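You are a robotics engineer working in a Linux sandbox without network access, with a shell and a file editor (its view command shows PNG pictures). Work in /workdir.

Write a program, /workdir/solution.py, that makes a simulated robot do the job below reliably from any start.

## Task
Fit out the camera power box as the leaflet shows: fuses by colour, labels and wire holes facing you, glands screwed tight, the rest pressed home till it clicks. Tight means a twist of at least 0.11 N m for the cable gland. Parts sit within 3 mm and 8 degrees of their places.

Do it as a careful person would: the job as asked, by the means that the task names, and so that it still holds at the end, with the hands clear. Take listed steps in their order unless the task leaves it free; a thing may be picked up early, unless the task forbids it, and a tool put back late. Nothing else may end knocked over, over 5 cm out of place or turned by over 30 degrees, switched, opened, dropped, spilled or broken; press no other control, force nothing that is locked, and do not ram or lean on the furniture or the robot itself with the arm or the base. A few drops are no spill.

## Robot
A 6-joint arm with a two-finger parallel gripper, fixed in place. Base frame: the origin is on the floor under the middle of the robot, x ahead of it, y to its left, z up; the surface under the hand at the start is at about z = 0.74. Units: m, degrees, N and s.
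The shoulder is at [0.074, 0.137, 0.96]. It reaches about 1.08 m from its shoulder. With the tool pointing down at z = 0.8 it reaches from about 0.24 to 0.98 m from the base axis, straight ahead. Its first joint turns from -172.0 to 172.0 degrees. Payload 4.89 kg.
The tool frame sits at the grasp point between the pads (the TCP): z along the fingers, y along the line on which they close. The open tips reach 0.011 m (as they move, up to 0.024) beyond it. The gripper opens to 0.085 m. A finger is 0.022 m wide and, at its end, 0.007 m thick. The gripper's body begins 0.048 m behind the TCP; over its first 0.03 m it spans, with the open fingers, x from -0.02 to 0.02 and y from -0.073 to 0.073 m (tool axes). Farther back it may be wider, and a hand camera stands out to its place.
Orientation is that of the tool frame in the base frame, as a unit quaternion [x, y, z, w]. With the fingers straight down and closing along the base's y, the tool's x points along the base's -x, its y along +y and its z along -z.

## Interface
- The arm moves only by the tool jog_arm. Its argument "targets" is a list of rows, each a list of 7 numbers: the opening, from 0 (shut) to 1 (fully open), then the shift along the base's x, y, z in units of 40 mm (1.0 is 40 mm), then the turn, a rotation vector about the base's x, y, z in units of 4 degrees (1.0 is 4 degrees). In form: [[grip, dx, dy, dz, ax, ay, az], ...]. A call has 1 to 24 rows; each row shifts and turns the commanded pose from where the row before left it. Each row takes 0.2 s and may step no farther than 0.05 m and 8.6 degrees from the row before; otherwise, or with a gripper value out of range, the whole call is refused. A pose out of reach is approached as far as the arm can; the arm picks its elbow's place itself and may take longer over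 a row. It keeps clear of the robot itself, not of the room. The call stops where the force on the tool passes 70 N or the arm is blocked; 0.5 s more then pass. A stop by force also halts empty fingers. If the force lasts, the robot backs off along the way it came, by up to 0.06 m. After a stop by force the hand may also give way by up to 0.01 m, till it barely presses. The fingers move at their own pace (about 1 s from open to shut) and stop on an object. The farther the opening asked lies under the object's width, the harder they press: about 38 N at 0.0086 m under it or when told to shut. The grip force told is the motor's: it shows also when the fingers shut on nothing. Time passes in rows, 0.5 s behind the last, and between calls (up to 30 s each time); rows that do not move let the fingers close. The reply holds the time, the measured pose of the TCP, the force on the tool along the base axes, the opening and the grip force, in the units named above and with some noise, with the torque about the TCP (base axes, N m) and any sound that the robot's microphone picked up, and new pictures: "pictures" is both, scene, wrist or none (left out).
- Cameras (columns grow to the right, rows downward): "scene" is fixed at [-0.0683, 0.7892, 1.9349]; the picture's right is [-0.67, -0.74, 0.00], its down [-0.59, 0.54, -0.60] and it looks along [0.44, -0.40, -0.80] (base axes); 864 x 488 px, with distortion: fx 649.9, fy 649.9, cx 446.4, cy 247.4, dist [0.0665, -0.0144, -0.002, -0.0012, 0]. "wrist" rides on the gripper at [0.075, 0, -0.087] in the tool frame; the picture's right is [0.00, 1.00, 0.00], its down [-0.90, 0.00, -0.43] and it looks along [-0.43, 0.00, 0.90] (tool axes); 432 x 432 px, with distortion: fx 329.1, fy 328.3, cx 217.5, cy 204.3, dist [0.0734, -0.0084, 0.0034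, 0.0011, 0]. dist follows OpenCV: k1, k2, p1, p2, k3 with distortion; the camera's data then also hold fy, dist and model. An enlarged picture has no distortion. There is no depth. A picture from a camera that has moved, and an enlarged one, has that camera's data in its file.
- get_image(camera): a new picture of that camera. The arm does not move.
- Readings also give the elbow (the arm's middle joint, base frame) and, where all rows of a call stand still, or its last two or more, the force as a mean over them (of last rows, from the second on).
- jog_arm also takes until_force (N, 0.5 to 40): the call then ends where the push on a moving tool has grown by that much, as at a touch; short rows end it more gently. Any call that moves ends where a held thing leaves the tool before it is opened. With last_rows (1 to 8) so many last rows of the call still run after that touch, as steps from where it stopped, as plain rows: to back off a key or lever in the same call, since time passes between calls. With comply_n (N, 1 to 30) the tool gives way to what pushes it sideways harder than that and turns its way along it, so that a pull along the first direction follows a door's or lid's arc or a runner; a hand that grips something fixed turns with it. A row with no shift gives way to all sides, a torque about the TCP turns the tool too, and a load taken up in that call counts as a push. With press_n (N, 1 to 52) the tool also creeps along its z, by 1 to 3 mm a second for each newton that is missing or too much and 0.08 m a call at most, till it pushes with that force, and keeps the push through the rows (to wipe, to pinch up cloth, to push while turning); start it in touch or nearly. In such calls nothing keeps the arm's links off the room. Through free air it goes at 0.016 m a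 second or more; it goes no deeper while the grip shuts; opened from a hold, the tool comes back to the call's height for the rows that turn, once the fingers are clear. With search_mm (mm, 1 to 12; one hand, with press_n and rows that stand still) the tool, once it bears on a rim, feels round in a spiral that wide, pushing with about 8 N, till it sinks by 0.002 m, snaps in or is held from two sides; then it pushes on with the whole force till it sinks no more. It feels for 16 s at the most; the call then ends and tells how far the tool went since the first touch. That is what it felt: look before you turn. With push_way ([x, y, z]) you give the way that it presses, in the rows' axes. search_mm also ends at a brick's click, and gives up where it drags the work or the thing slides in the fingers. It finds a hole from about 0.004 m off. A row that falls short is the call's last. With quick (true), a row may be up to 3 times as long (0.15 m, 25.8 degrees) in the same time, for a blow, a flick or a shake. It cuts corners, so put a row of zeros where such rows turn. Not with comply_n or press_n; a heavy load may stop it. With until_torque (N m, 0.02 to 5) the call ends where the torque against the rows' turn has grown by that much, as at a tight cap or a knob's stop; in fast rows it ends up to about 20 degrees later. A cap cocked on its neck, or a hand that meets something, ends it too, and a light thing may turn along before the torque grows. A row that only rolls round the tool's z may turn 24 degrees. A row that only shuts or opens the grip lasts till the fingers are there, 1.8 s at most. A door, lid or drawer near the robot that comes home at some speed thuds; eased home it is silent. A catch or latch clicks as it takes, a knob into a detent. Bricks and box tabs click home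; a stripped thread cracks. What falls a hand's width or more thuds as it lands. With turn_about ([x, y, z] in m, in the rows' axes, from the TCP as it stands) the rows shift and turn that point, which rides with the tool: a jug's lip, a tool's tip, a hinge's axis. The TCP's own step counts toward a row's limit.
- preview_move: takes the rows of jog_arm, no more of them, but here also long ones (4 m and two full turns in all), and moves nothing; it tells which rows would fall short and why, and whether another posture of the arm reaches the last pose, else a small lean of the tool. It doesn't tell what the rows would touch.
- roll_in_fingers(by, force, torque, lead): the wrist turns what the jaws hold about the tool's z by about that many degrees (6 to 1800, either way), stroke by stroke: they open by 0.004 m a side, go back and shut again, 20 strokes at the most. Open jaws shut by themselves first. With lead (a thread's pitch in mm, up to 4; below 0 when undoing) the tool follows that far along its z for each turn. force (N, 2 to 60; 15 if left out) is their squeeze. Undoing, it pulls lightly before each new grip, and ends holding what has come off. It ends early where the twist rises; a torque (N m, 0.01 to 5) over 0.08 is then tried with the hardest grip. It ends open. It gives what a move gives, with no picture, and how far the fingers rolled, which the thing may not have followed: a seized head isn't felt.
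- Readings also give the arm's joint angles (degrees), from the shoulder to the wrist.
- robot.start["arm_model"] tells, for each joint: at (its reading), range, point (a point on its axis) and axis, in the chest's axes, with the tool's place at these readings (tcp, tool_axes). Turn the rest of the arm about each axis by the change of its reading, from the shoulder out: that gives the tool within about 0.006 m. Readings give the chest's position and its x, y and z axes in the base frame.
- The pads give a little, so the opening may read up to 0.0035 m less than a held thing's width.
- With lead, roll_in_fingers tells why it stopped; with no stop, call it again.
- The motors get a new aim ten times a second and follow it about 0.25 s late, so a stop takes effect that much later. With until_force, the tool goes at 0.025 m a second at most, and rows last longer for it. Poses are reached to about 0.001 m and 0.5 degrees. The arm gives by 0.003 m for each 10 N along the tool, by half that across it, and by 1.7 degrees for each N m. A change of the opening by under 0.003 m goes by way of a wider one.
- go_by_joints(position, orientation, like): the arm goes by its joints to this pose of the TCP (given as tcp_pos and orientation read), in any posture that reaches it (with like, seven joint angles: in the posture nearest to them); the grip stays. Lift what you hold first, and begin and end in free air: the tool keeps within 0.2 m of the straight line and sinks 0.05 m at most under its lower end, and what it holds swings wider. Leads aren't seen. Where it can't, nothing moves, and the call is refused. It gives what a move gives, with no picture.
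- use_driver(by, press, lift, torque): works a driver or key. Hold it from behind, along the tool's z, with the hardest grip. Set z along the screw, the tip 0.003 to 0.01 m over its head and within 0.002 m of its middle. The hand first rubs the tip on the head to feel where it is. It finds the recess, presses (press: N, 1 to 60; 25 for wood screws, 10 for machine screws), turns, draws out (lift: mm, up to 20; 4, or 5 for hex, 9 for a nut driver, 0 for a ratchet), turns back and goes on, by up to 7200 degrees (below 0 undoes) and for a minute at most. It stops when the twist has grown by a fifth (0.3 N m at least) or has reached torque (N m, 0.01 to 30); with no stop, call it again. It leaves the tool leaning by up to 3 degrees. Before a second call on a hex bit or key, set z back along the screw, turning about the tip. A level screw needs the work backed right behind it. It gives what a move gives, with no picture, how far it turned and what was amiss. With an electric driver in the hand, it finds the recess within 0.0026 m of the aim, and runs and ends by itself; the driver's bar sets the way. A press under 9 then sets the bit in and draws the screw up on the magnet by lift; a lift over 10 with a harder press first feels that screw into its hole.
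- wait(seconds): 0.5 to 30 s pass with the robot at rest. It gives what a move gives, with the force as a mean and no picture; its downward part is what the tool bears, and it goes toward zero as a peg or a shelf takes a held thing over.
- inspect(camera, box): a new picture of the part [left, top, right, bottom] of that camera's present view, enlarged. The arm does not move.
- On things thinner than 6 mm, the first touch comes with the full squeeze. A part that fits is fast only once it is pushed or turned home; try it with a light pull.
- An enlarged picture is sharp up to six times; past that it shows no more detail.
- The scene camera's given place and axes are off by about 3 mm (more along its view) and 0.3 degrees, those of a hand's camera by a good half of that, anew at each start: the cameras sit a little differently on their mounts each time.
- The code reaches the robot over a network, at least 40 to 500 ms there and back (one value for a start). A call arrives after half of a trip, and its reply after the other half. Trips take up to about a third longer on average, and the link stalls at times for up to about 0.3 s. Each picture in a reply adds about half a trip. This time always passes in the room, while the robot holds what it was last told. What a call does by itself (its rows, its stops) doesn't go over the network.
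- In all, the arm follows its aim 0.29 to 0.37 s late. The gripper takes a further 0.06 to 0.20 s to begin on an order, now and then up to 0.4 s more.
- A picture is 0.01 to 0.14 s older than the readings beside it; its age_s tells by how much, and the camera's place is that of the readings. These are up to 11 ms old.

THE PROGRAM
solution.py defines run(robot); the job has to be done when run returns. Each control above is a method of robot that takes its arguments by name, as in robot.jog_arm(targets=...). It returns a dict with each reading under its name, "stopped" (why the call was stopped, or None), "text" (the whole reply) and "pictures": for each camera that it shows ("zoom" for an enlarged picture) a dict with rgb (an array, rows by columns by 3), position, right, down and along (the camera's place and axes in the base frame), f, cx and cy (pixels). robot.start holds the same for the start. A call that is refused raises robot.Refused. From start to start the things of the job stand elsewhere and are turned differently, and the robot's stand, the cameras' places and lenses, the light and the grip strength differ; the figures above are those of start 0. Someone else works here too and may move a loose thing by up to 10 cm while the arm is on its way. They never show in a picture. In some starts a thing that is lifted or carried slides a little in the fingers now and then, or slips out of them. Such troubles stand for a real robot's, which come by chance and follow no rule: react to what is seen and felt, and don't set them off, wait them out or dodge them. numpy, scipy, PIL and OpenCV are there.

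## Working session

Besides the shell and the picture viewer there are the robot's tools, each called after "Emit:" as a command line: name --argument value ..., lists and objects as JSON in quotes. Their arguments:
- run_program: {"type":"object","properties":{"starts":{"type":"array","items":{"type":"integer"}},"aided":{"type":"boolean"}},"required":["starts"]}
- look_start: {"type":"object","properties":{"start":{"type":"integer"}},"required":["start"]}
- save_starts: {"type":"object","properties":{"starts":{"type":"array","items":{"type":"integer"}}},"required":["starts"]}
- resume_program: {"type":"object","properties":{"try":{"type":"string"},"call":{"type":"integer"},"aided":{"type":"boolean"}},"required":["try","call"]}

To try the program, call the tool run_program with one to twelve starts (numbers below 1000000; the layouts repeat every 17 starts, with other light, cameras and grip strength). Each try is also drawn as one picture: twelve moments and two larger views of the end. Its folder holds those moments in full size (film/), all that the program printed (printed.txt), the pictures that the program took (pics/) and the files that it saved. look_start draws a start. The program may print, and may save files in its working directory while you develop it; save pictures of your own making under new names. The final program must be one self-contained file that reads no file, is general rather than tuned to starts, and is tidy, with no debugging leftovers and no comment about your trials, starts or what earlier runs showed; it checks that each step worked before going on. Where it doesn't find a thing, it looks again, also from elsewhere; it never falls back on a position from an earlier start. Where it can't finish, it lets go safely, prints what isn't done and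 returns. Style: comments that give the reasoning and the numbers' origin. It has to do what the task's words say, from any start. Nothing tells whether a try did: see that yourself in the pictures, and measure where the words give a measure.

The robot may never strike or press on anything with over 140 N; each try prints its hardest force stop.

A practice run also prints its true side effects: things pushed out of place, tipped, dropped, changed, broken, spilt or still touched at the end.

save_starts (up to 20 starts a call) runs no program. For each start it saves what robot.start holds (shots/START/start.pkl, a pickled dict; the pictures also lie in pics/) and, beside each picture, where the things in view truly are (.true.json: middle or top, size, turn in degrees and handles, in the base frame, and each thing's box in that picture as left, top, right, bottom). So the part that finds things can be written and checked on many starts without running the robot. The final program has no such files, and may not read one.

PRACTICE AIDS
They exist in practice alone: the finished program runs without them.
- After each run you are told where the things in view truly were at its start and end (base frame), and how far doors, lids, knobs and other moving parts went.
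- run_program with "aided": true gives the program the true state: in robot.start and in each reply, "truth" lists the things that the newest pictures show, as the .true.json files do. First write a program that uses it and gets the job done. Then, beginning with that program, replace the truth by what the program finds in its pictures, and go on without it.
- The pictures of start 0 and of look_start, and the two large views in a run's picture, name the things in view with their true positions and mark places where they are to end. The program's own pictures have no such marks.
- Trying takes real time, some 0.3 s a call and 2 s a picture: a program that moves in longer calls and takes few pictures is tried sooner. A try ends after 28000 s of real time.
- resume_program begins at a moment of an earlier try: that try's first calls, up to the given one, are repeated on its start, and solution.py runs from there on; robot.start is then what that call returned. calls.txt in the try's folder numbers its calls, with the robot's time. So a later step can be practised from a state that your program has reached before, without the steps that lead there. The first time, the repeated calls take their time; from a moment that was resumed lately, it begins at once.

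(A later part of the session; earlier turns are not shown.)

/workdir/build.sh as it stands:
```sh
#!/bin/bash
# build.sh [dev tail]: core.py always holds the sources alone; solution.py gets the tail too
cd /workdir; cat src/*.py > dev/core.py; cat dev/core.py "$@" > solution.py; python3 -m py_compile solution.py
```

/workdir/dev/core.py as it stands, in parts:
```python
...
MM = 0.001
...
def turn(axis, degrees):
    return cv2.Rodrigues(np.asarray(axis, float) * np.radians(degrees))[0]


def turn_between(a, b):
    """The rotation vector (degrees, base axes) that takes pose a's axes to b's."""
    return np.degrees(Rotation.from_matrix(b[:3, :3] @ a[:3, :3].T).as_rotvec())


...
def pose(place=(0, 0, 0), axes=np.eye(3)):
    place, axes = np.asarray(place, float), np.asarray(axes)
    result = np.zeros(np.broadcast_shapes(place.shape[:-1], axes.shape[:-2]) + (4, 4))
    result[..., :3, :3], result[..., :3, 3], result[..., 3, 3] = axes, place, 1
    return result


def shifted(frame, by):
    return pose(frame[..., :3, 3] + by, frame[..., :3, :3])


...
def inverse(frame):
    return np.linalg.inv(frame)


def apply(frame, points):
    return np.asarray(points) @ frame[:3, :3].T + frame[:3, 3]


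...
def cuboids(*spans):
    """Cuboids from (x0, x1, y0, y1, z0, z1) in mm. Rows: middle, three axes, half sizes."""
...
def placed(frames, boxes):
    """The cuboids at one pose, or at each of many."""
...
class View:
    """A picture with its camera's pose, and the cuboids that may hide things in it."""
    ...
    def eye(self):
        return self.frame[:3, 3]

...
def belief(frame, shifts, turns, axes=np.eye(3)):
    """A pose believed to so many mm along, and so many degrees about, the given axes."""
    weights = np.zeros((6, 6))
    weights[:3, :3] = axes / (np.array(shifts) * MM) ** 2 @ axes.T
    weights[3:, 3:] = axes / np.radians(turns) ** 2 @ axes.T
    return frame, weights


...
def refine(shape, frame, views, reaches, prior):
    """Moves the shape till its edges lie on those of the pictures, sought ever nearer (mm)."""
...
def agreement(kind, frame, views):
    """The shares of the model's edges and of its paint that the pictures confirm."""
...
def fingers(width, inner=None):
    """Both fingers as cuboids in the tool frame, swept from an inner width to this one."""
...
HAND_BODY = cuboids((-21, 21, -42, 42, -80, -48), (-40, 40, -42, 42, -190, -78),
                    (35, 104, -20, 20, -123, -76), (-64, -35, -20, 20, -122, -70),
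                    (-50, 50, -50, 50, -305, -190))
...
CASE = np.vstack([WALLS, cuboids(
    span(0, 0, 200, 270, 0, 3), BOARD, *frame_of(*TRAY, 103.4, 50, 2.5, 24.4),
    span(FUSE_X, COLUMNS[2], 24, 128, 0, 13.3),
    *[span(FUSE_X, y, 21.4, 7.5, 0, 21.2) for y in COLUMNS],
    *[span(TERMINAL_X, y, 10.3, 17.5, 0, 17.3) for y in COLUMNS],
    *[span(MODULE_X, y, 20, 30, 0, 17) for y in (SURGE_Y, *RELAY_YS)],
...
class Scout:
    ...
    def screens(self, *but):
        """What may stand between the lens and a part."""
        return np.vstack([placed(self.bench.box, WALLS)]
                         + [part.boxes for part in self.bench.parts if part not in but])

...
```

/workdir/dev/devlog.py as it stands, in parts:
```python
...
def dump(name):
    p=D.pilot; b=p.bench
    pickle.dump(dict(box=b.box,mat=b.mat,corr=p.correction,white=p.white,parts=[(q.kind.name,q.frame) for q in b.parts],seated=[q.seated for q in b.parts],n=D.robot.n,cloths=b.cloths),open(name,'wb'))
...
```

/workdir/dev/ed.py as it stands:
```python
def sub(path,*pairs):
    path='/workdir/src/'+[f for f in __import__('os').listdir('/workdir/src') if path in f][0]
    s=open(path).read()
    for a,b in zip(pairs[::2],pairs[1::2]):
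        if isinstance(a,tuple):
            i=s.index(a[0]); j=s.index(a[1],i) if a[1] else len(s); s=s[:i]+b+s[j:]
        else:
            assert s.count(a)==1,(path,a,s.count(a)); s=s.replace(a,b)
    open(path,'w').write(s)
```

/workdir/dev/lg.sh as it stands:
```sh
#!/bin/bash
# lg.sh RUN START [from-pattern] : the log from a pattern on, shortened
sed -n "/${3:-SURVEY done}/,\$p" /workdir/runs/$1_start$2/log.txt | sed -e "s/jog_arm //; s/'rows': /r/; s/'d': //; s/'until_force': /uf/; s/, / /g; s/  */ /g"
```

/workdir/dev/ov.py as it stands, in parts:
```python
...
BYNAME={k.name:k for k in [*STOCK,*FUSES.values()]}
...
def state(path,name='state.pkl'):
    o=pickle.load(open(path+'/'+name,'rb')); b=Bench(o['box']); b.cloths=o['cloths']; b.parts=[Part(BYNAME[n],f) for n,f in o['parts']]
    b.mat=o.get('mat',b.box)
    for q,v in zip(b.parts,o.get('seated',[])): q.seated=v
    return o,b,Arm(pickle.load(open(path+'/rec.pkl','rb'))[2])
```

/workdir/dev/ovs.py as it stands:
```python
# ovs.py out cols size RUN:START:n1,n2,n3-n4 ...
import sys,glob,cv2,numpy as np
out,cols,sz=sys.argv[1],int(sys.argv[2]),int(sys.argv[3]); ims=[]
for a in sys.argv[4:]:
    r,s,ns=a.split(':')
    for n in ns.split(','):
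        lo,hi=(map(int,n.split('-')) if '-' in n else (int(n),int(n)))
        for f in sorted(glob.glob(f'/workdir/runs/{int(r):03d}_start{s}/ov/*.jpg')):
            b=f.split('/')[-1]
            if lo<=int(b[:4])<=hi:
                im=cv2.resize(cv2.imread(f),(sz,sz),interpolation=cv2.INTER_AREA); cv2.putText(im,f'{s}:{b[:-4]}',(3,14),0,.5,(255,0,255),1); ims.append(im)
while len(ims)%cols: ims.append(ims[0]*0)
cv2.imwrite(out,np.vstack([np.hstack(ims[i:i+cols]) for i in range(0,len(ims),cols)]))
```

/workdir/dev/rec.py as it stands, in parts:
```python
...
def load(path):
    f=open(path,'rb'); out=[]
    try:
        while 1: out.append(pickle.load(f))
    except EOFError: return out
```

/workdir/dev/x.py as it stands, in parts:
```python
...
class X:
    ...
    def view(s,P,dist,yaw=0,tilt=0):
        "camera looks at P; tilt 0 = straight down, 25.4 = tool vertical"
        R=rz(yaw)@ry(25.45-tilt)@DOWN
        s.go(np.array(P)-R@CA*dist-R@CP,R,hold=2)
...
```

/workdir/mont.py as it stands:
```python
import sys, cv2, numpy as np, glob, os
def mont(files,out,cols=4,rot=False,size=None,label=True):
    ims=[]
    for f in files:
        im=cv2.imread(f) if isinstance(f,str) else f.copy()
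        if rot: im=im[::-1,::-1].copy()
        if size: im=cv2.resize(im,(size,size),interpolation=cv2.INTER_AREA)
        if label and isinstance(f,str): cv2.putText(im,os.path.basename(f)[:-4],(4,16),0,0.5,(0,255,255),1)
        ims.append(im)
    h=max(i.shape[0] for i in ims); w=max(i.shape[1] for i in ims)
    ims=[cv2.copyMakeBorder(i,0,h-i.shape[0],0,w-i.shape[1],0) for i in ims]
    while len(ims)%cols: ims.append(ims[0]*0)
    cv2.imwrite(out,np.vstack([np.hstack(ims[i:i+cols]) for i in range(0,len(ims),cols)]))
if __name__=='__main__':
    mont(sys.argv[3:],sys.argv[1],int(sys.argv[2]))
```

View /workdir/v/a.png

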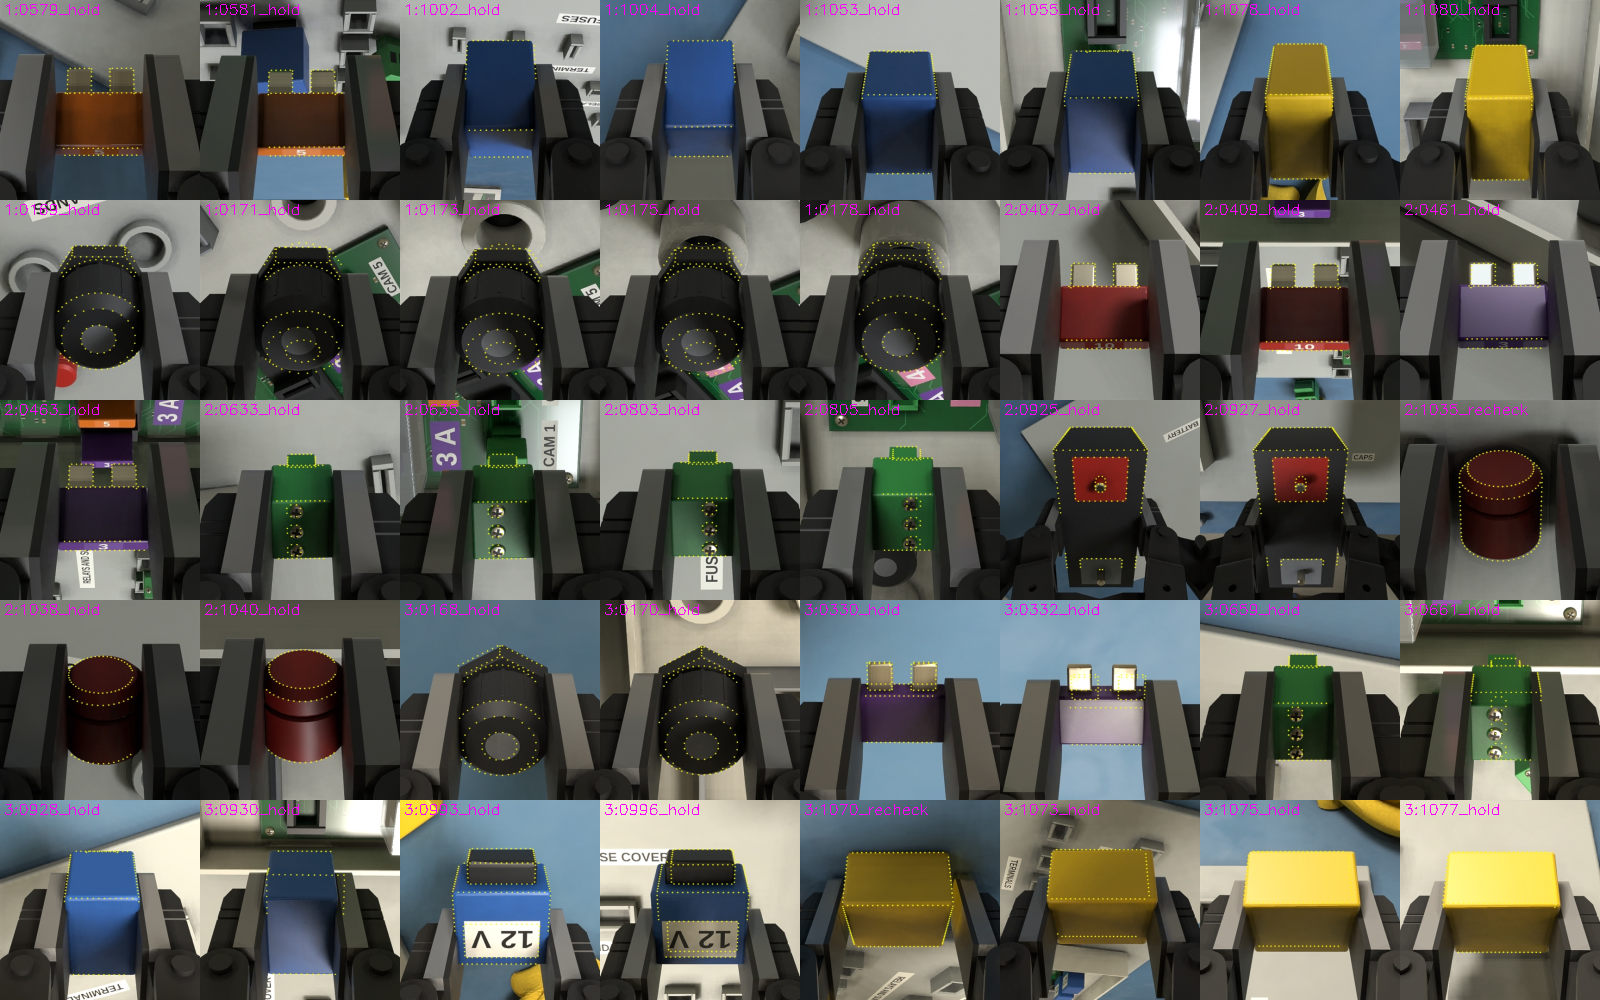

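```bash
cd /workdir/dev; export OMP_NUM_THREADS=1 OPENBLAS_NUM_THREADS=1; cat > t18.py <<'E'
from ov import *
from rec import load
for s in (3,):
    R=load(f'../runs/008_start{s}/rec.pkl'); print([ (k) for k in [r for r in R if r[0]=='inspect'][0][2]], [r for r in R if r[0]=='inspect'][5][2]['text'])
    T=lambda r: pose(r['tcp_pos'],Rotation.from_quat(r['orientation']).as_matrix())
    mount=inverse(T(R[0][2]))@View(R[1][2]['pictures']['wrist']).frame
    for n in (168,170,330,332,659,661,928,930,993,996,1073,1075,1077,529,569,571):
        t=View(R[n][2]['pictures']['zoom']).frame@inverse(mount); a=T(R[n-1][2])
        print(n,R[n-1][2]['time_s'],R[n][2].get('time_s'),(t-a)[:3,3]/MM,turn_between(a,t),np.array(R[n-1][1]['targets'])[-3,1:]*[40,40,40,4,4,4])
E
python3 t18.py
```

```text
['stopped', 'text', '1.74 times; it has an f, cx and cy of its own', 'pictures'] 1.70 times; it has an f, cx and cy of its own
168 289.4 None [0.09 1.84 0.02] [-0.01 -0.01  0.  ] [ 0.14  0.02 18.96  0.    0.    0.  ]
170 294.4 None [-0.42 -0.06 -0.11] [-0.1  -0.04 -0.06] [-6.82 28.56  0.08  0.03 -0.05  7.56]
330 768.3 None [-0.22 -0.16  0.02] [ 0.01  0.03 -0.02] [-0.02  0.09 18.93  0.    0.    0.  ]
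332 773.0 None [ 2.1  -0.38  0.03] [-0.   -0.02 -0.03] [ 2.55  0.26  0.02 -0.01  0.05  8.17]
659 1420.3 None [-0.15 -0.26 -0.26] [-0.08  0.08  0.03] [ 0.01 -0.04 18.85  0.    0.    0.  ]
661 1424.2 None [ 1.4  -0.71  0.02] [ 0.04  0.08 -0.06] [14.12 -2.92 -0.01 -0.09  0.18  7.84]
928 1920.7 None [-0.65  0.51  0.04] [-0.05 -0.04  0.  ] [ 0.03  0.07 19.31  0.    0.    0.  ]
930 1925.5 None [ 1.48 -0.73 -0.08] [-0.05  0.06  0.44] [ 13.27 -20.28   0.06   0.12  -0.11   7.95]
993 2044.1 None [-0.64  0.46 -0.16] [ 0.05 -0.02 -0.  ] [ 0.02  0.05 19.33  0.    0.    0.  ]Traceback (most recent call last):
  File "/workdir/dev/t18.py", line 9, in <module>
    print(n,R[n-1][2]['time_s'],R[n][2].get('time_s'),(t-a)[:3,3]/MM,turn_between(a,t),np.array(R[n-1][1]['targets'])[-3,1:]*[40,40,40,4,4,4])
                                                                                       ~~~~~~~~~~~~~~~~~~~~~~~~~~~~~~^^^^^^^
IndexError: index -3 is out of bounds for axis 0 with size 2
```

```bash
cd /workdir/dev; export OMP_NUM_THREADS=1 OPENBLAS_NUM_THREADS=1; cat > t18.py <<'E'
from ov import *
from rec import load
for s,lo,hi in ((0,217,242),(3,655,668)):
    R=load(f'../runs/008_start{s}/rec.pkl')
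    T=lambda r: pose(r['tcp_pos'],Rotation.from_quat(r['orientation']).as_matrix())
    mount=inverse(T(R[0][2]))@View(R[1][2]['pictures']['wrist']).frame
    C=T(R[0][2])
    for n,(name,k,r) in enumerate(R):
        if name=='jog_arm':
            for row in k['targets']: C=pose(C[:3,3]+np.array(row[1:4])*.04,turn(np.array(row[4:]),4)@C[:3,:3])
            t=T(r)
            if r['stopped']: C=t
        elif name=='inspect': t=View(r['pictures']['zoom']).frame@inverse(mount)
        elif name=='roll_in_fingers': C=t=T(r)
        else: continue
        if lo<=n<=hi: print(n,name[:3],r.get('time_s'),len(k.get('targets',[])),(np.sum(k['targets'],0)[1:4]*40).round(1) if 'targets' in k else '',(t-C)[:3,3]/MM,turn_between(C,t),bool(r['stopped']))
E
python3 t18.py | sed 's/  */ /g'
```

```text
217 ins None 0 [ 0.06 -1.1 3.22] [-0.12 -0.19 0.14] False
218 jog 498.6 11 [ -36.7 -110.2 -36.3] [-1.65 0.83 -0.31] [ 0.14 -0.44 -0.04] False
219 ins None 0 [-2.24 1.31 -1.18] [ 0.1 -0.33 -0.06] False
220 jog 503.1 16 [ 2.2 -1.9 -67.7] [0.3 1.38 0.73] [ 0.05 -0.07 -0.06] False
221 jog 504.6 3 [-1.8 -0.5 -0.9] [-0.24 1.57 -0.02] [ 0.05 -0.07 -0.06] False
222 jog 506.0 3 [ 0.2 -0.1 0.4] [-0.45 1.82 -0.42] [ 0.05 -0.07 -0.06] False
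223 jog 507.5 3 [ 0.2 -0.2 0.4] [-0.05 1.23 -0.81] [ 0.05 -0.07 -0.06] False
224 jog 509.0 3 [-0.2 0.3 0.4] [ 0.8 1.56 -0.5 ] [ 0.05 -0.07 -0.06] False
225 ins None 0 [ 0.18 1.91 -1.14] [ 0.02 -0.01 -0.01] False
226 jog 511.1 4 [-1. -0.1 -7.5] [ 0.84 1.24 -0.62] [ 0.01 -0.25 -0.03] False
227 ins None 0 [ 0.24 1.39 -1.38] [ 0.01 -0.25 -0.02] False
228 jog 512.9 1 [0. 0. 0.] [ 0.84 1.24 -0.62] [ 0.01 -0.25 -0.03] False
229 jog 515.6 9 [-0. -0.1 80. ] [ 0.08 1.3 -0.18] [ 0.01 -0.25 -0.03] False
230 ins None 0 [-0.56 1.53 -0.93] [ 0. -0.23 -0.02] False
231 jog 521.2 22 [101.1 279.8 6.3] [-0.47 0.18 -0.63] [ 0.15 0.1 -0.01] False
232 ins None 0 [-1.26 1.26 0.14] [ 0.29 0.18 -0. ] False
233 jog 525.4 12 [ 0.6 0.4 -48. ] [1.76 2.02 0.68] [ 0.1 -0.07 0.13] False
234 ins None 0 [0.79 3.25 1.3 ] [0.25 0.06 0.04] False
235 jog 528.5 6 [ -2.1 0.1 -15.3] [0.49 1.12 0.51] [0.23 0.05 0.18] False
236 ins None 0 [-0.3 2.01 1.35] [0.26 0.13 0.11] False
237 jog 530.3 3 [ 1.1 0.7 -1.4] [0.61 1.76 0.15] [0.23 0.05 0.18] False
238 jog 532.0 3 [-0. -0.3 0.1] [0.61 2.1 0.13] [0.23 0.05 0.18] False
239 jog 533.5 3 [-0. -0.3 0.1] [1.31 1.94 0.97] [0.23 0.05 0.18] False
240 jog 534.9 3 [-0.4 -0. -0.5] [1.13 0.98 1.76] [0.23 0.05 0.18] False
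241 jog 538.6 22 [ -0.1 0.9 -19.3] [0. 0. 0.] [0. 0. 0.] True
242 ins None 0 [-1.01 1.14 0.7 ] [ 0.13 0.09 -0.05] False
655 jog 1415.1 5 [ 0. -0.1 -14.3] [ 0.64 -0.49 -0.25] [ 0.49 -0.13 -0.05] False
656 ins None 0 [ 0.49 -0.74 -0.7 ] [ 0.42 -0.05 -0.01] False
657 jog 1417.4 1 [0. 0. 0.] [ 0.64 -0.49 -0.65] [ 0.49 -0.13 -0.05] False
658 jog 1420.3 9 [ 0. -0.2 87.4] [-0.4 -0.61 -0.54] [ 0.49 -0.13 -0.05] False
659 ins None 0 [-0.56 -0.87 -0.8 ] [ 0.42 -0.04 -0.01] False
660 jog 1424.2 12 [140.6 -16.9 -0.2] [-0.1 0.11 -0.45] [-0.1 -0.1 0.03] False
661 ins None 0 [ 1.3 -0.6 -0.43] [-0.06 -0.02 -0.02] False
662 jog 1429.0 13 [ -0.4 6. -54.2] [ 0.97 -1.41 0.25] [0.14 0.2 0.13] False
663 ins None 0 [ 2.64 -2.1 0.56] [0.15 0.3 0.01] False
664 jog 1432.2 5 [ -1.2 1.3 -11.6] [ 0.22 -0.78 -0.12] [0.02 0.19 0.1 ] False
665 ins None 0 [ 1.61 -1.46 0.31] [-0.02 0.33 0.12] False
666 jog 1434.4 3 [ 0.8 -0.6 -1. ] [-0.37 -0.45 0.47] [0.1 0.43 0.08] False
667 jog 1436.0 3 [ 0.4 -0.2 -0.4] [-0.68 -0.52 -0.5 ] [0.1 0.43 0.08] False
668 jog 1437.5 3 [ 0.3 -0.1 0.4] [-0.82 -0.46 -1.02] [0.02 0.68 0.06] False
```

```bash
cd /workdir/dev; export OMP_NUM_THREADS=1 OPENBLAS_NUM_THREADS=1; cat > t18.py <<'E'
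from ov import *
from rec import load
import matplotlib; matplotlib.use('Agg'); import matplotlib.pyplot as plt
T=lambda r: pose(r['tcp_pos'],Rotation.from_quat(r['orientation']).as_matrix())
out={}
for s in (0,1,2,3):
    R=load(f'../runs/008_start{s}/rec.pkl'); rows=[]
    for n,(name,k,r) in enumerate(R):
        if 'tcp_pos' in r: last=r
        if name=='inspect': rows.append((n,T(last),View(r['pictures']['zoom']).frame,last['joint angles']))
    out[s]=(rows,inverse(T(R[0][2]))@View(R[1][2]['pictures']['wrist']).frame)
pickle.dump(out,open('t18.pkl','wb'))
E
python3 -c "import matplotlib" 2>&1; sed -i '/matplotlib/d' t18.py; python3 t18.py; cat > t19.py <<'E'
from ov import *
out=pickle.load(open('t18.pkl','rb'))
for s,(rows,mount) in out.items():
    Ts=np.array([r[1] for r in rows]); Cs=np.array([r[2] for r in rows]); M=inverse(Ts)@Cs
    print(s,'mount',mount[:3,3]/MM,'mean',M[:,:3,3].mean(0)/MM,'sd',M[:,:3,3].std(0)/MM)
    # model: cam = tool + R m + b + A p
    N=len(Ts); y=(Cs-Ts)[:,:3,3].ravel()/MM
    A1=Ts[:,:3,:3].reshape(-1,3); A2=np.tile(np.eye(3),(N,1)); p=Ts[:,:3,3]-[.6,.2,.8]; A3=np.vstack([np.kron(np.eye(3),q) for q in p])
    for A in (A1,np.c_[A1,A2],np.c_[A1,A2,A3]):
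        x=np.linalg.lstsq(A,y,rcond=None)[0]; print('  ',x,(y-A@x).reshape(-1,3).std(0))
    print('  rot sd',np.array([turn_between(mount,m) for m in M]).std(0))
E
python3 t19.py
```

```text
Traceback (most recent call last):
  File "<string>", line 1, in <module>
    import matplotlib
ModuleNotFoundError: No module named 'matplotlib'
0 mount [ 75.9  -0.1 -87.5] mean [ 75.54   0.29 -87.4 ] sd [0.46 0.52 0.24]
   [ 75.54   0.29 -87.4 ] [0.32 0.37 0.22]
   [ 75.07   0.01 -87.31  -0.78   0.32   0.14] [0.19 0.2  0.19]
   [ 75.07   0.01 -87.28  -0.8    0.32   0.14  -0.1   -0.07   0.15   0.21  -0.12   0.01  -0.09   0.     0.2 ] [0.19 0.2  0.19]
  rot sd [0.06 0.06 0.04]
1 mount [ 73.9  -0.5 -87.7] mean [ 74.5   -0.41 -87.47] sd [0.68 0.68 0.3 ]
   [ 74.5   -0.41 -87.47] [0.39 0.46 0.24]
   [ 75.08  -0.01 -87.34   1.09  -0.49   0.14] [0.18 0.18 0.17]
   [ 75.08  -0.01 -87.36   1.08  -0.47   0.14  -0.02   0.03   0.13   0.12  -0.08  -0.11   0.04   0.1   -0.24] [0.18 0.18 0.17]
  rot sd [0.05 0.06 0.05]
2 mount [ 75.5   1.  -87.7] mean [ 75.17   0.42 -87.43] sd [0.57 0.43 0.27]
   [ 75.17   0.42 -87.43] [0.31 0.32 0.19]
   [ 75.07  -0.01 -87.27  -0.42   0.7    0.18] [0.18 0.18 0.18]
   [ 75.07  -0.01 -87.28  -0.43   0.71   0.17  -0.03  -0.01   0.11   0.01  -0.1   -0.12   0.22   0.02  -0.05] [0.18 0.17 0.18]
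  rot sd [0.05 0.05 0.05]
3 mount [ 73.7   0.6 -87.5] mean [ 74.4    0.25 -87.48] sd [0.54 0.77 0.24]
   [ 74.4    0.25 -87.48] [0.44 0.39 0.25]
   [ 75.05  -0.   -87.28   0.96   0.64   0.21] [0.18 0.19 0.16]
   [ 75.06  -0.   -87.3    0.96   0.65   0.18  -0.27  -0.01   0.05   0.43  -0.07  -0.15   0.13   0.05   0.07] [0.18 0.18 0.16]
  rot sd [0.05 0.05 0.05]
```

```bash
cd /workdir/dev; export OMP_NUM_THREADS=1 OPENBLAS_NUM_THREADS=1
cat > t20.py <<'E'
from ov import *
from rec import load
T=lambda r: pose(r['tcp_pos'],Rotation.from_quat(r['orientation']).as_matrix())
for s in range(12):
    R=load(f'../runs/007_start{s}/rec.pkl'); Ts=[];Cs=[]
    for n,(name,k,r) in enumerate(R):
        if 'tcp_pos' in r: last=r
        if name=='inspect': Ts.append(T(last)); Cs.append(View(r['pictures']['zoom']).frame)
    Ts=np.array(Ts);Cs=np.array(Cs);N=len(Ts); y=(Cs-Ts)[:,:3,3].ravel()/MM
    A=np.c_[Ts[:,:3,:3].reshape(-1,3),np.tile(np.eye(3),(N,1))]; x=np.linalg.lstsq(A,y,rcond=None)[0]
    M=Rotation.from_matrix((inverse(Ts)@Cs)[:,:3,:3]).mean().as_matrix()
    yr=np.array([turn_between(t@pose(axes=M),c) for t,c in zip(Ts,Cs)]).ravel(); xr=np.linalg.lstsq(A,yr,rcond=None)[0]
    M=turn(xr[:3],1)@M
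    print(s,x,np.degrees(np.arctan2(-M[0,2],M[2,2])).round(2),np.degrees(M[[0,2],0]),xr[3:],(yr-A@xr).std().round(3))
print(last['orientation'],{k:v for k,v in R[-1][2].items() if k in('tcp_pos',)}, {k:v for k,v in [r for r in R if r[0]=='inspect'][-1][2]['pictures']['zoom'].items() if k!='rgb'})
E
python3 t20.py
```

```text
0 [ 75.08   0.05 -87.7   -0.74   0.24  -0.24] 25.47 [-0.05  0.01] [0.03 0.09 0.06] 0.094
1 [ 75.08  -0.01 -87.41   1.13  -0.46   0.13] 25.46 [-0.    0.02] [0.07 0.01 0.03] 0.093
2 [ 75.05  -0.05 -87.32  -0.38   0.67   0.11] 25.48 [-0.02 -0.01] [-0.05  0.03  0.03] 0.098
3 [ 75.04  -0.   -87.49   1.02   0.62   0.02] 25.49 [ 0. -0.] [-0.02  0.03 -0.05] 0.075
4 [ 75.08   0.01 -87.24   1.27   0.36   0.26] 25.48 [0.02 0.  ] [-0.03  0.04 -0.01] 0.057
5 [ 74.99   0.01 -87.76   1.07   0.5   -0.26] 25.47 [0.09 0.01] [-0.    0.11 -0.19] 0.073
6 [ 75.05   0.01 -87.38  -0.83   0.29   0.1 ] 25.49 [0.13 0.01] [-0.02  0.14 -0.15] 0.071
7 [ 75.01   0.06 -87.    -0.03  -1.     0.47] 25.47 [-0.05  0.01] [-0.05  0.09 -0.03] 0.054
8 [ 75.46   0.03 -87.25   0.75   0.83   0.09] 25.49 [0.08 0.01] [ 0.05  0.02 -0.06] 0.087
9 [ 75.07   0.03 -88.    -0.74  -0.77  -0.52] 25.49 [ 0.2 -0. ] [-0.08  0.08 -0.2 ] 0.082
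10 [ 75.05   0.02 -87.18  -0.66   0.46   0.29] 25.48 [-0.03  0.01] [-0.07  0.09  0.04] 0.066
11 [ 75.07  -0.01 -87.45  -0.18  -1.18   0.02] 25.5 [0.01 0.01] [ 0.07 -0.03  0.09] 0.076
[-0.003, 0.953, -0.001, 0.302] {} {'position': array([0.57, 0.33, 0.93]), 'right': array([-0.01,  1.  , -0.  ]), 'down': array([0.49, 0.  , 0.87]), 'along': array([ 0.87,  0.  , -0.49]), 'f': 1600.2, 'cx': 220.8, 'cy': 578.6, 'age_s': 0.046}
```

```bash
cd /workdir/dev; export OMP_NUM_THREADS=1 OPENBLAS_NUM_THREADS=1; python3 - <<'E'
from ed import sub
sub('40_',"""fingers straight down
""","""fingers straight down
MOUNT = pose((0.075, 0, -0.0873), turn(Y, -25.5) @ turn(Z, 90))     # the camera, as the task gives it
""",
"""        self.sounds = ''
""","""        self.sounds, self.offsets = '', []
""",
"""        self.mount = inverse(self.tool) @ self.lens.frame
""","",
"""        self.tool = pose(reply['tcp_pos'], Rotation.from_quat(reply['orientation']).as_matrix())
""","""        self.tool = pose(reply['tcp_pos'] + np.median(self.offsets or [0], axis=0),
                         Rotation.from_quat(reply['orientation']).as_matrix())
""",
"self.lens.frame = self.tool @ self.mount @","self.lens.frame = self.tool @ MOUNT @",
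("        hand = placed(self.tool, np.vstack([fingers(self.width + 3","    def aimed"),
"""        view = View(reply['pictures']['zoom'], self.correction, self.white)
        # The TCP reads a steady millimetre off the camera's place, by which all else is measured.
        self.tool = view.given @ inverse(MOUNT)
        self.offsets.append(self.tool[:3, 3] - self.reply['tcp_pos'])
        view.blockers = placed(self.tool, np.vstack([fingers(self.width + 3 * MM), HAND_BODY[:1]]))
        return view

""","camera = self.mount @","camera = MOUNT @")
sub('50_',"(tools @ self.mount)","(tools @ MOUNT)")
sub('30_',"correction=np.eye(4), hand=cuboids(), white=160","correction=np.eye(4), white=160","self.hand = self.blockers = hand","self.blockers = cuboids()")
sub('55_',"np.vstack([view.hand, self.screens(*but)])","np.vstack([view.blockers, self.screens(*but)])")
E
cd ..; ./build.sh dev/devlog.py; cd dev; cat > holds.py <<'E'
# collects the in-hand picture sequences of a run
from ov import *
from rec import load
run=sys.argv[1]; out=[]
for d in sorted(glob.glob(f'../runs/{run}_start*')):
    R=load(d+'/rec.pkl'); F=load(d+'/fits.pkl'); o=pickle.load(open(d+'/state.pkl','rb')); cur=None
    for tag,n,name,before,frame,tool,blockers in F:
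        if tag=='recheck': cur=dict(s=int(d.split('start')[1]),kind=name,frame=frame,pic=R[n][2]['pictures']['zoom'],n=n,holds=[],corr=o['corr'],white=o['white'],box=o['box'])
        if tag=='hold':
            if not cur['holds']: out.append(cur)
            m=cur['holds'][-1]['n'] if cur['holds'] else cur['n']
            touched=any(r['stopped'] or 'press_n' in k for _,k,r in R[m:n])
            cur['holds'].append(dict(n=n,pic=R[n][2]['pictures']['zoom'],width=[r for _,_,r in R[:n] if 'width' in r][-1]['width'],touched=touched,frame=frame))
pickle.dump(out,open(f'holds{run}.pkl','wb')); print(len(out),sum(len(c['holds']) for c in out))
E
python3 holds.py 008; cat > t21.py <<'E'
from ov import *
D=pickle.load(open('holds008.pkl','rb'))
res={}
for c in D:
    kind=BYNAME[c['kind']]; t0=View(c['pic']).given@inverse(MOUNT); held=inverse(t0)@c['frame']; y0=apply(held,kind.shape.middle)[1]
    held=shifted(held,-Y*y0); line=[]
    for h in c['holds']:
        if h['touched']: break
        v=View(h['pic'],c['corr'],c['white']); tool=v.given@inverse(MOUNT); w=h['width']; ax=tool[:3,:3]
        v.blockers=np.vstack([placed(tool,np.vstack([fingers(w+3*MM),HAND_BODY[:1],fingers(w,max(w-3*MM,.7*w))[:2]])),placed(c['box'],CASE)])
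        st=tool@held; f=refine(kind.shape,st,[v],(1.5,1.2,.8,.5),belief(st,(.3,.5,.3),(1,1.5,1),ax)); e=agreement(kind,f,[v])[0]
        d=(apply(f,kind.shape.middle)-apply(st,kind.shape.middle))@ax/MM; r=turn_between(st,f)@ax
        line.append(np.r_[d,r,e,h['n']])
    res.setdefault(c['s'],[]).append((c['kind'],y0/MM,np.array(line)))
for s,L in res.items():
    A=np.array([l[2][0] for l in L if len(l[2])]); print(s,'y0',np.std([l[1] for l in L]).round(2),'first: med',np.median(A,0)[:7],'mad',1.5*np.median(abs(A-np.median(A,0)),0)[:7])
    for k,y0,l in L:
        if len(l) and (l[:,6].min()<.68 or np.ptp(l[:,:3],axis=0).max()>.6): print('   ',k[:8],' '.join(f'#{int(a[7])}({a[0]:.1f} {a[1]:.1f} {a[2]:.1f};{a[4]:.0f};{a[6]:.2f})' for a in l))
E
python3 t21.py
```

```text
106 419
0 y0 0.61 first: med [ 0.03  0.15  0.04  0.21 -0.18 -0.18  0.82] mad [0.31 0.07 0.27 0.55 0.83 0.54 0.06]
1 y0 0.76 first: med [-0.03  0.14  0.06 -0.13 -0.13  0.05  0.85] mad [0.11 0.08 0.11 0.35 0.41 0.17 0.09]
    orange f #557(-0.1 0.1 -0.1;-0;0.80) #559(-0.2 -0.1 -0.1;-1;0.65) #561(-0.2 -0.2 -0.2;-1;0.60)
2 y0 0.46 first: med [-0.04 -0.18 -0.01 -0.07 -0.09  0.01  0.86] mad [0.14 0.1  0.11 0.22 0.51 0.21 0.09]
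    orange f #296(-0.0 -0.2 -0.0;0;0.85) #298(0.8 -0.1 0.5;1;0.77) #300(0.8 -0.1 0.5;1;0.64)
3 y0 0.89 first: med [ 0.01  0.17  0.05 -0.01 -0.13  0.    0.84] mad [0.16 0.06 0.17 0.19 0.41 0.2  0.08]
    gland #215(0.4 0.1 0.3;-2;0.54) #217(0.4 0.0 0.2;-2;0.62) #219(0.4 0.0 0.3;-2;0.59)
    purple f #330(0.1 0.2 0.0;0;0.85) #332(0.0 0.2 -0.0;0;0.65) #334(-0.0 0.2 0.1;2;0.52)
    purple f #479(-0.3 0.2 -0.2;2;0.83) #481(-0.1 0.1 -0.1;-0;0.67) #483(-0.2 -0.1 -0.2;-0;0.59)
    red cap #1151(-1.1 0.2 -0.7;-1;0.49) #1153(-0.3 -0.3 -0.2;-0;0.29) #1155(-0.1 0.1 -0.0;-1;0.42) #1157(-0.1 0.2 -0.0;-1;0.44)
```

```bash
cd /workdir/dev; export OMP_NUM_THREADS=1 OPENBLAS_NUM_THREADS=1; ls ../runs/007_start0; python3 holds.py 007 && sed 's/holds008/holds007/' t21.py > t21b.py && python3 t21b.py | cut -c1-170; cd ..;  python3 dev/ovs.py v/a.png 8 200 8:2:296-300 8:3:1148-1157,212-217,138,195,307 8:1:331,348,393,411,430,448,467,1131-1135 8:2:360,1005
```

```text
calls.txt
film
film.png
log.txt
ov
pics
printed.txt
rec.pkl
solution.py
state.pklTraceback (most recent call last):
  File "/workdir/dev/holds.py", line 6, in <module>
    R=load(d+'/rec.pkl'); F=load(d+'/fits.pkl'); o=pickle.load(open(d+'/state.pkl','rb')); cur=None
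                            ~~~~^^^^^^^^^^^^^^^
  File "/workdir/dev/rec.py", line 20, in load
    f=open(path,'rb'); out=[]
FileNotFoundError: [Errno 2] No such file or directory: '../runs/007_start0/fits.pkl'
```

View /workdir/v/a.png

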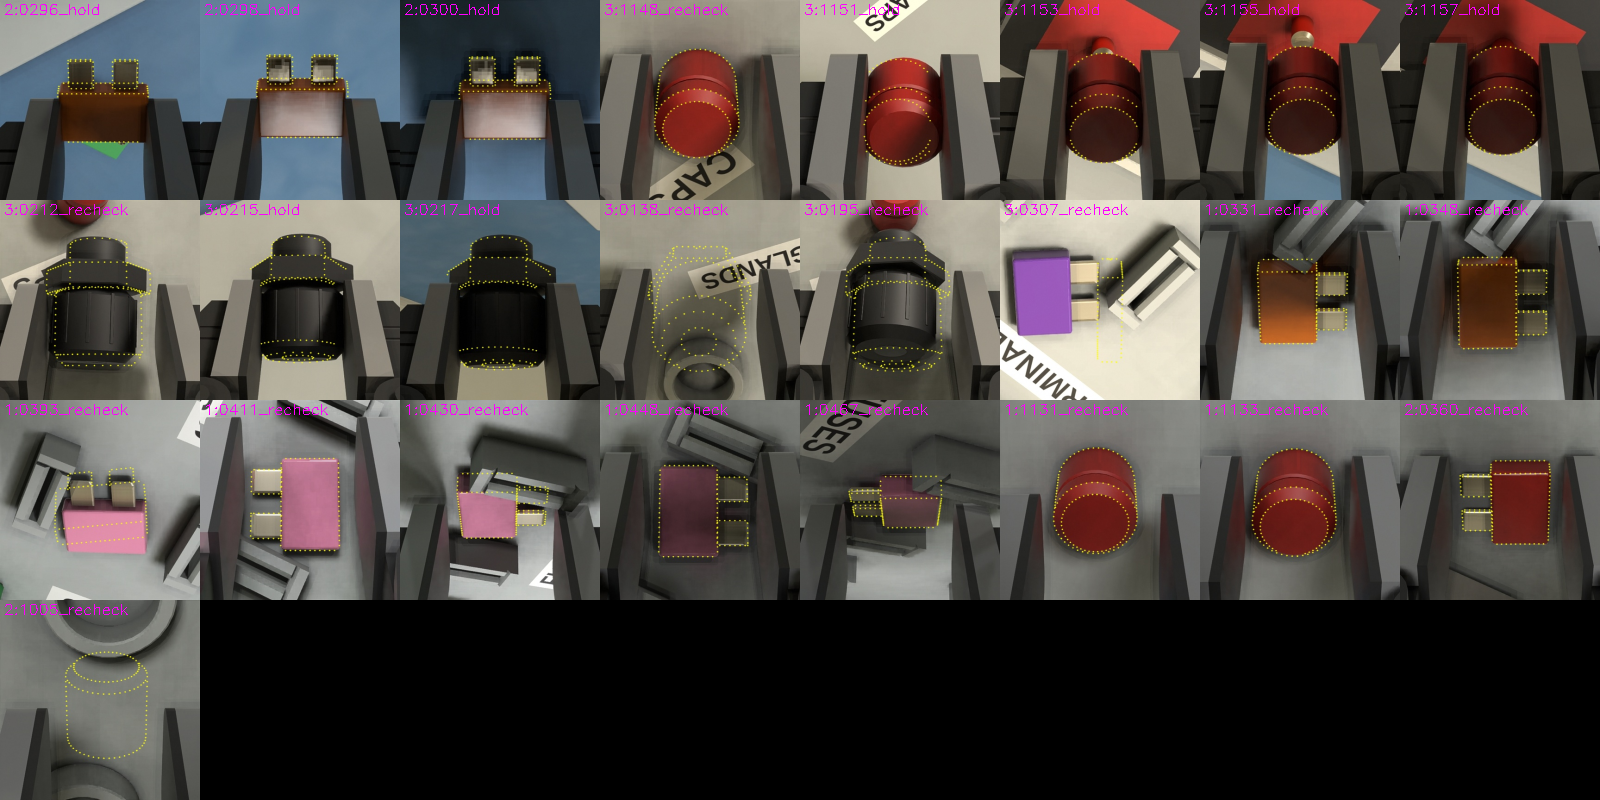

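```bash
cd /workdir; grep -h -B1 "close squarely" runs/008_start?/log.txt | grep -o "p=.*" | cut -c1-100; dev/lg.sh 008 1 "#1133" | head -6 | cut -c1-220;  grep -h MOVE runs/008_start[123]/log.txt | grep fuse | sed 's/  */ /g; s/MOVE //; s/ fuse//' | tr '\n' ';'
```

```text
p=[603.7, 479.7, 777.9] F=[-0.77, -0.2, 4.58] w=11.1 g=12.3  
p=[574.6, 492.3, 774.7] F=[-0.29, 1.77, 1.51] w=12.9 g=17.5  
p=[576.4, 495.0, 776.1] F=[0.79, -0.89, 1.68] w=12.9 g=16.5  
p=[565.3, 423.0, 775.7] F=[0.0, -0.05, 0.07] w=12.8 g=15.4  
p=[561.7, 423.9, 776.7] F=[0.61, 1.97, 1.63] w=12.9 g=15.8  
p=[554.3, 436.0, 776.6] F=[0.02, 1.02, 1.45] w=12.8 g=15.8  
p=[552.1, 434.5, 775.8] F=[-0.06, 0.24, 0.5] w=12.7 g=14.2  
p=[577.1, 291.1, 776.8] F=[0.57, 0.53, 5.34] w=9.6 g=5.9  
recheck red cap #1133 d [-0.06 -0.02 0.09] r [-0. -0.03 -0.35] [0.91 0.98]
 #1134 t=2153.2 {r1 [0.0 0.0 0.0]} p=[718.3 -167.4 775.9] F=[-0.15 0.22 -0.04] w=14.6 g=29.3 
 #1135 t=2156.1 {r9 [0.2 0.1 80.0]} p=[718.4 -167.8 856.0] F=[-0.2 0.16 0.45] w=5.0 g=0.1 stopped in row 9: the held thing left the tool; the commanded pose is now the measured one ['stopped in row 9: the held thing left
SETBACK the red cap has slipped out of the fingers #1135
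 #1136 t=2157.4 {r1 [0.0 0.0 0.0]} p=[718.4 -167.8 855.9] F=[-0.12 0.14 -0.04] w=9.5 g=0.0 
 #1137 t=2160.5 {r11 [-100.9 355.3 114.4]} p=[618.5 188.4 971.0] F=[-0.68 0.86 0.23] w=84.7 g=0.1 
purple True 21.7 60.0 30.0 [ -0. -19.59 31.59] #283;orange False 33.8 0.0 0.0 [-9. 22.47 9.4 ] #323;orange False 38.2 15.0 15.0 [ 5.88 -24.41 9.4 ] #340;pink False 15.5 24.0 60.0 [ -0. -19.89 29.11] #391;pink False 20.8 36.0 36.0 [-3.11 24.7 9.4 ] #399;pink False 17.4 27.0 27.0 [-2.48 24.7 9.4 ] #420;pink False 20.8 39.0 39.0 [11.7 23.98 9.4 ] #439;pink False 21.7 39.0 39.0 [ -9.9 -24.15 9.4 ] #457;pink False 22.9 36.0 36.0 [ 6.71 -24.55 9.4 ] #476;orange False #502;orange False #526;orange False 31.7 46.0 9.0 [ -0. -23.55 5.88] #540;orange True 22.6 60.0 36.0 [ -0. -20.81 28.53] #568;red False 27.2 0.0 0.0 [ 0. 22.46 14.15] #593;red True 20.4 60.0 30.0 [ -0. -19.89 29.11] #615;purple False 32.8 7.0 3.0 [ 4.75 24.09 9.4 ] #641;purple True 20.6 60.0 30.0 [ -0. -19.89 29.11] #666;pink True 20.6 60.0 30.0 [ -0. -19.89 29.11] #693;fuse cover True 2.7 0.0 0.0 [ 0. 0. 25.38] #724;purple True 20.4 60.0 30.0 [ 0. 19.89 29.11] #251;orange False 27.6 0.0 0.0 [ 0. 22.46 18.65] #282;orange True 20.4 60.0 30.0 [ -0. -19.89 29.11] #315;red False 31.4 3.0 3.0 [ -2.69 -22.7 9.4 ] #348;red False 31.5 3.0 3.0 [ 2.69 22.7 9.4 ] #368;red True 20.3 60.0 30.0 [ 0. 19.89 29.11] #396;purple False 27.2 0.0 0.0 [ 0. 22.46 15.65] #424;purple True 20.3 60.0 30.0 [ 0. 19.89 29.11] #446;pink False 27.3 0.0 0.0 [ 0. -22.46 12.65] #509;pink True 20.4 60.0 30.0 [ 0. 19.89 29.11] #533;fuse cover True 2.6 0.0 0.0 [ 0. 0. 25.38] #559;purple True 3.8 7.0 0.0 [ 0. 0. 34.5] #305;purple False 27.1 0.0 0.0 [ -0. -22.46 12.65] #313;purple True 20.4 60.0 30.0 [ -0. -19.89 29.11] #341;orange False 27.2 0.0 0.0 [ 0. -22.46 12.65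] #369;orange True 20.4 60.0 30.0 [ -0. -19.89 29.11] #391;red False 30.7 0.0 0.0 [ 0. 22.47 9.4 ] #419;red True 20.4 60.0 30.0 [ 0. 19.89 29.11] #439;purple False 31.9 0.0 0.0 [ -0. -22.46 0.65] #466;purple True 20.4 60.0 30.0 [ -0. -19.89 29.11] #490;pink True 20.6 60.0 30.0 [ -0. -19.89 29.11] #517;pink False 27.6 3.0 3.0 [ -0. -22.72 13.84] #551;pink True 20.6 60.0 30.0 [ -0. -19.89 29.11] #586;fuse cover True 2.7 0.0 0.0 [ 0. 0. 25.38] #618;
```

```bash
cd /workdir; grep -h -B1 -A1 "search_mm" runs/008_start[13]/log.txt | sed -e "s/jog_arm //; s/'rows': /r/; s/'d': //; s/'until_force': /uf/; s/, / /g; s/  */ /g; s/stopped in row [0-9]*: the force on the tool changed by as much.*/TOUCH/; s/'push_way.*]}//" | cut -c1-420 | head -24
```

```text
 #185 t=371.4 {uf2 r16 [-0.7 0.1 -13.0]} p=[592.4 125.0 807.4] F=[0.0 0.2 0.3] w=22.1 g=30.9 TOUCH
 #186 t=377.8 {'press_n': 5 'search_mm': 2  p=[590.7 123.9 805.4] F=[-0.55 1.0 4.57] w=22.1 g=31.4 stopped in row 4: it sank and bears again or is held from two sides; the commanded pose is now the measured one ['the tool went since the first touch: [-0.0017 -0.0012 -0.002]' 'stopped in row 4: it sank and bears again or is held from two sides; the commanded pose is now the measured one']
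 #187 t=379.3 {r3 [0.0 0.0 1.6]} p=[590.9 123.7 807.2] F=[0.5 0.02 -1.68] w=22.1 g=31.2 
--
 #193 t=387.6 {uf2 r14 [0.4 -0.1 -11.8]} p=[591.6 122.8 807.3] F=[-1.2 0.0 0.2] w=22.1 g=31.3 TOUCH
 #194 t=392.6 {'press_n': 5 'search_mm': 4  p=[591.2 123.0 805.3] F=[-0.69 0.39 4.3] w=22.1 g=31.2 stopped in row 4: it sank and bears again or is held from two sides; the commanded pose is now the measured one ['the tool went since the first touch: [-0.0001 0.0 0.0]' 'stopped in row 4: it sank and bears again or is held from two sides; the commanded pose is now the measured one']
 #195 t=394.1 {r3 [0.0 0.0 1.5]} p=[591.5 123.0 807.4] F=[-0.14 0.08 -1.32] w=22.1 g=31.7 
--
 #263 t=517.8 {uf2 r14 [-0.5 -0.4 -11.5]} p=[591.8 121.7 805.5] F=[-1.5 0.2 0.9] w=21.6 g=29.9 TOUCH
 #264 t=523.0 {'press_n': 5 'search_mm': 2  p=[591.8 121.8 805.6] F=[-1.5 -0.03 4.81] w=21.6 g=29.8 stopped in row 4: it sank and bears again or is held from two sides; the commanded pose is now the measured one ['the tool went since the first touch: [0.0 0.0 0.0]' 'stopped in row 4: it sank and bears again or is held from two sides; the commanded pose is now the measured one']
 #265 t=524.5 {r3 [0.0 0.0 1.7]} p=[592.0 121.9 807.7] F=[0.32 0.21 -1.62] w=21.6 g=29.3 
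--
 #270 t=530.4 {uf2 r15 [0.1 -0.1 -12.3]} p=[591.2 122.0 805.8] F=[1.3 -0.3 0.1] w=21.6 g=29.5 TOUCH
 #271 t=543.3 {'press_n': 5 'search_mm': 4  p=[590.7 122.5 805.5] F=[0.27 -0.57 4.07] w=21.6 g=29.2 stopped in row 4: it sank and bears again or is held from two sides; the commanded pose is now the measured one ['the tool went since the first touch: [-0.0005 0.0005 -0.0002]' 'stopped in row 4: it sank and bears again or is held from two sides; the commanded pose is now the measured one']
 #272 t=544.8 {r3 [0.0 0.0 1.4]} p=[590.7 122.5 805.5] F=[-0.12 -0.26 -2.63] w=21.6 g=29.7 
--
 #315 t=701.7 {uf2 r14 [0.1 0.2 -11.7]} p=[643.5 265.8 800.3] F=[0.3 -0.2 1.1] w=19.3 g=31.2 TOUCH
 #316 t=706.3 {'press_n': 16 'search_mm': 2  p=[643.0 264.7 793.0] F=[-0.81 -0.68 7.83] w=19.3 g=32.1 stopped in row 4: it sank and bears again or is held from two sides; the commanded pose is now the measured one ['the tool went since the first touch: [-0.0008 -0.0011 -0.0065]' 'heard: snap' 'stopped in row 4: it sank and bears again or is held from two sides; the commanded pose is now the measured one']
 #317 t=707.8 {r3 [0.0 0.0 3.1]} p=[642.8 264.7 794.0] F=[0.57 -0.68 -6.72] w=19.3 g=31.5 
--
 #288 t=595.4 {uf2 r14 [-0.5 0.0 -11.9]} p=[594.3 117.1 805.3] F=[0.0 0.2 0.3] w=21.5 g=39.2 TOUCH
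 #289 t=613.1 {'press_n': 5 'search_mm': 2  p=[598.5 113.4 803.9] F=[-0.19 -0.9 5.06] w=21.5 g=39.3 ['the tool went since the first touch: [0.0041 -0.0039 -0.0011]']
 #290 t=614.7 {r3 [0.0 0.0 1.8]} p=[598.6 112.4 804.1] F=[-1.51 0.41 1.17] w=21.5 g=38.7 
--
```

```bash
cd /workdir; dev/lg.sh 008 0 "will not go home" | grep -v "^ #" | cut -c1-150; dev/lg.sh 008 3 "#1215" | grep -v "^ #" | cut -c1-150;  python3 dev/ovs.py v/b.png 6 266 8:0:508,523 8:3:1198-1215; ls runs/008_start0/pics | sed -n 1,3p; cat > dev/pics.py <<'E'
# pics.py out cols size RUN:START:lo-hi  raw pictures by call number
import sys,cv2,numpy as np; sys.path.insert(0,'/workdir/dev'); from rec import load
out,cols,sz=sys.argv[1],int(sys.argv[2]),int(sys.argv[3]); ims=[]
for a in sys.argv[4:]:
    r,s,ns=a.split(':'); R=load(f'/workdir/runs/{int(r):03d}_start{s}/rec.pkl')
    for n in ns.split(','):
        lo,hi=(map(int,n.split('-')) if '-' in n else (int(n),int(n)))
        for k in range(lo,min(hi+1,len(R))):
            for p in (R[k][2].get('pictures') or {}).values():
                im=cv2.resize(np.uint8(p['rgb'])[:,:,::-1],(sz,sz),interpolation=cv2.INTER_AREA); cv2.putText(im,f'{s}:{k}',(3,14),0,.5,(255,0,255),1); ims.append(im)
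while len(ims)%cols: ims.append(ims[0]*0)
cv2.imwrite(out,np.vstack([np.hstack(ims[i:i+cols]) for i in range(0,len(ims),cols)]))
E
python3 dev/pics.py v/c.png 6 266 8:0:524-531 8:3:1216-1222; python3 -c "
import cv2,numpy as np; cv2.imwrite('v/a.png',np.vstack([cv2.imread('v/b.png'),cv2.imread('v/c.png')]))"
```

```text
SETBACK the red fuse will not go home #523
box 0.3 [ 0. 0.1 -0. ] -0.03
measure red fuse 2 0.79 0.03 [-9.55 67.76 17.35] 104
measure orange fuse 4 0.85 0.1 [-12.4 81.02 24.09] 0
measure pink fuse 2 0.67 0.0 [-37.1 -0.27 8.65] 76
measure pink fuse 4 0.64 0.04 [-31.87 -0.39 6.13] 54
measure pink fuse 6 0.62 0.01 [-31.69 -0.34 5.8 ] 54
measure orange fuse 2 0.87 0.07 [-12.51 81.17 23.87] 1
measure red fuse 2 0.66 0.02 [-38.58 54.36 6.26] 55
measure red fuse 4 0.61 0.0 [-32.81 53.78 10.52] 1
measure red fuse 6 0.63 0.02 [-31.41 53.81 6.59] 58
measure pink fuse 2 0.82 0.06 [-130.9 275.82 3.53] 91
measure orange fuse 2 0.89 0.11 [-12.45 81.23 23.92] 1
measure red fuse 2 0.68 0.05 [-31.02 54.4 8.04] 67
measure red fuse 4 0.65 0.04 [-32.94 54.13 8.68] 83
measure red fuse 6 0.63 0.01 [-32.99 54.21 8.56] 84
measure orange fuse 2 0.91 0.11 [-12.4 81.12 24.25] 1
measure red fuse 2 0.66 0.02 [-30.43 53.87 9. ] 88
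measure red fuse 4 0.66 0.07 [-30.93 53.5 8.34] 71
measure red fuse 6 0.63 0.02 [-33. 53.73 8.74] 82
measure orange fuse 2 0.88 0.07 [-12.4 81.12 23.99] 0
measure red fuse 2 0.8 0.03 [-9.56 67.59 17.37] 103
measure orange fuse 4 0.86 0.09 [-12.32 81.15 23.73] 1
measure red fuse 2 0.65 0.02 [-31.8 54.56 6.16] 56
measure red fuse 4 0.64 0.01 [-31.8 54.54 6.23] 54
measure red fuse 6 0.63 0.01 [-31.71 54.43 5.99] 53
measure orange fuse 2 0.89 0.13 [-12.61 81.03 24.13] 1
measure red fuse 2 0.78 0.06 [-7.02 69.71 15.09] 69
measure orange fuse 4 0.89 0.16 [-12.35 80.94 24.52] 0
measure red fuse 2 0.64 0.02 [-32.98 55.22 8.27] 5
measure red fuse 4 0.63 0.02 [-33.24 53.85 8.64] 66
measure red fuse 6 0.65 0.05 [-33.17 54.01 8.79] 59
END cpu 115
seated grey cap #1215 d [-0.03 0.48 -0.31] r [ 0.22 0. -0.07] [0.3 0.6]
SEATED grey cap 0 [0.04 0.45 0.31] [0.06 0.02 0.09] 0.3 0.6 -0.0
PROUD grey cap None False 
SETBACK the grey cap does not stand in its place #1215
box 0.3 [-0.05 0.18 -0. ] -0.03
measure grey cap 2 0.61 0.02 [ -2.86 -80.73 68.65] 94
measure grey cap 4 0.71 0.06 [ 0.4 -86.73 76.66] 36
measure grey cap 6 0.61 0.01 [ 0.99 -76.12 59.64] 19
END cpu 107
000_scene.json
000_scene.png
000_wrist.json
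```

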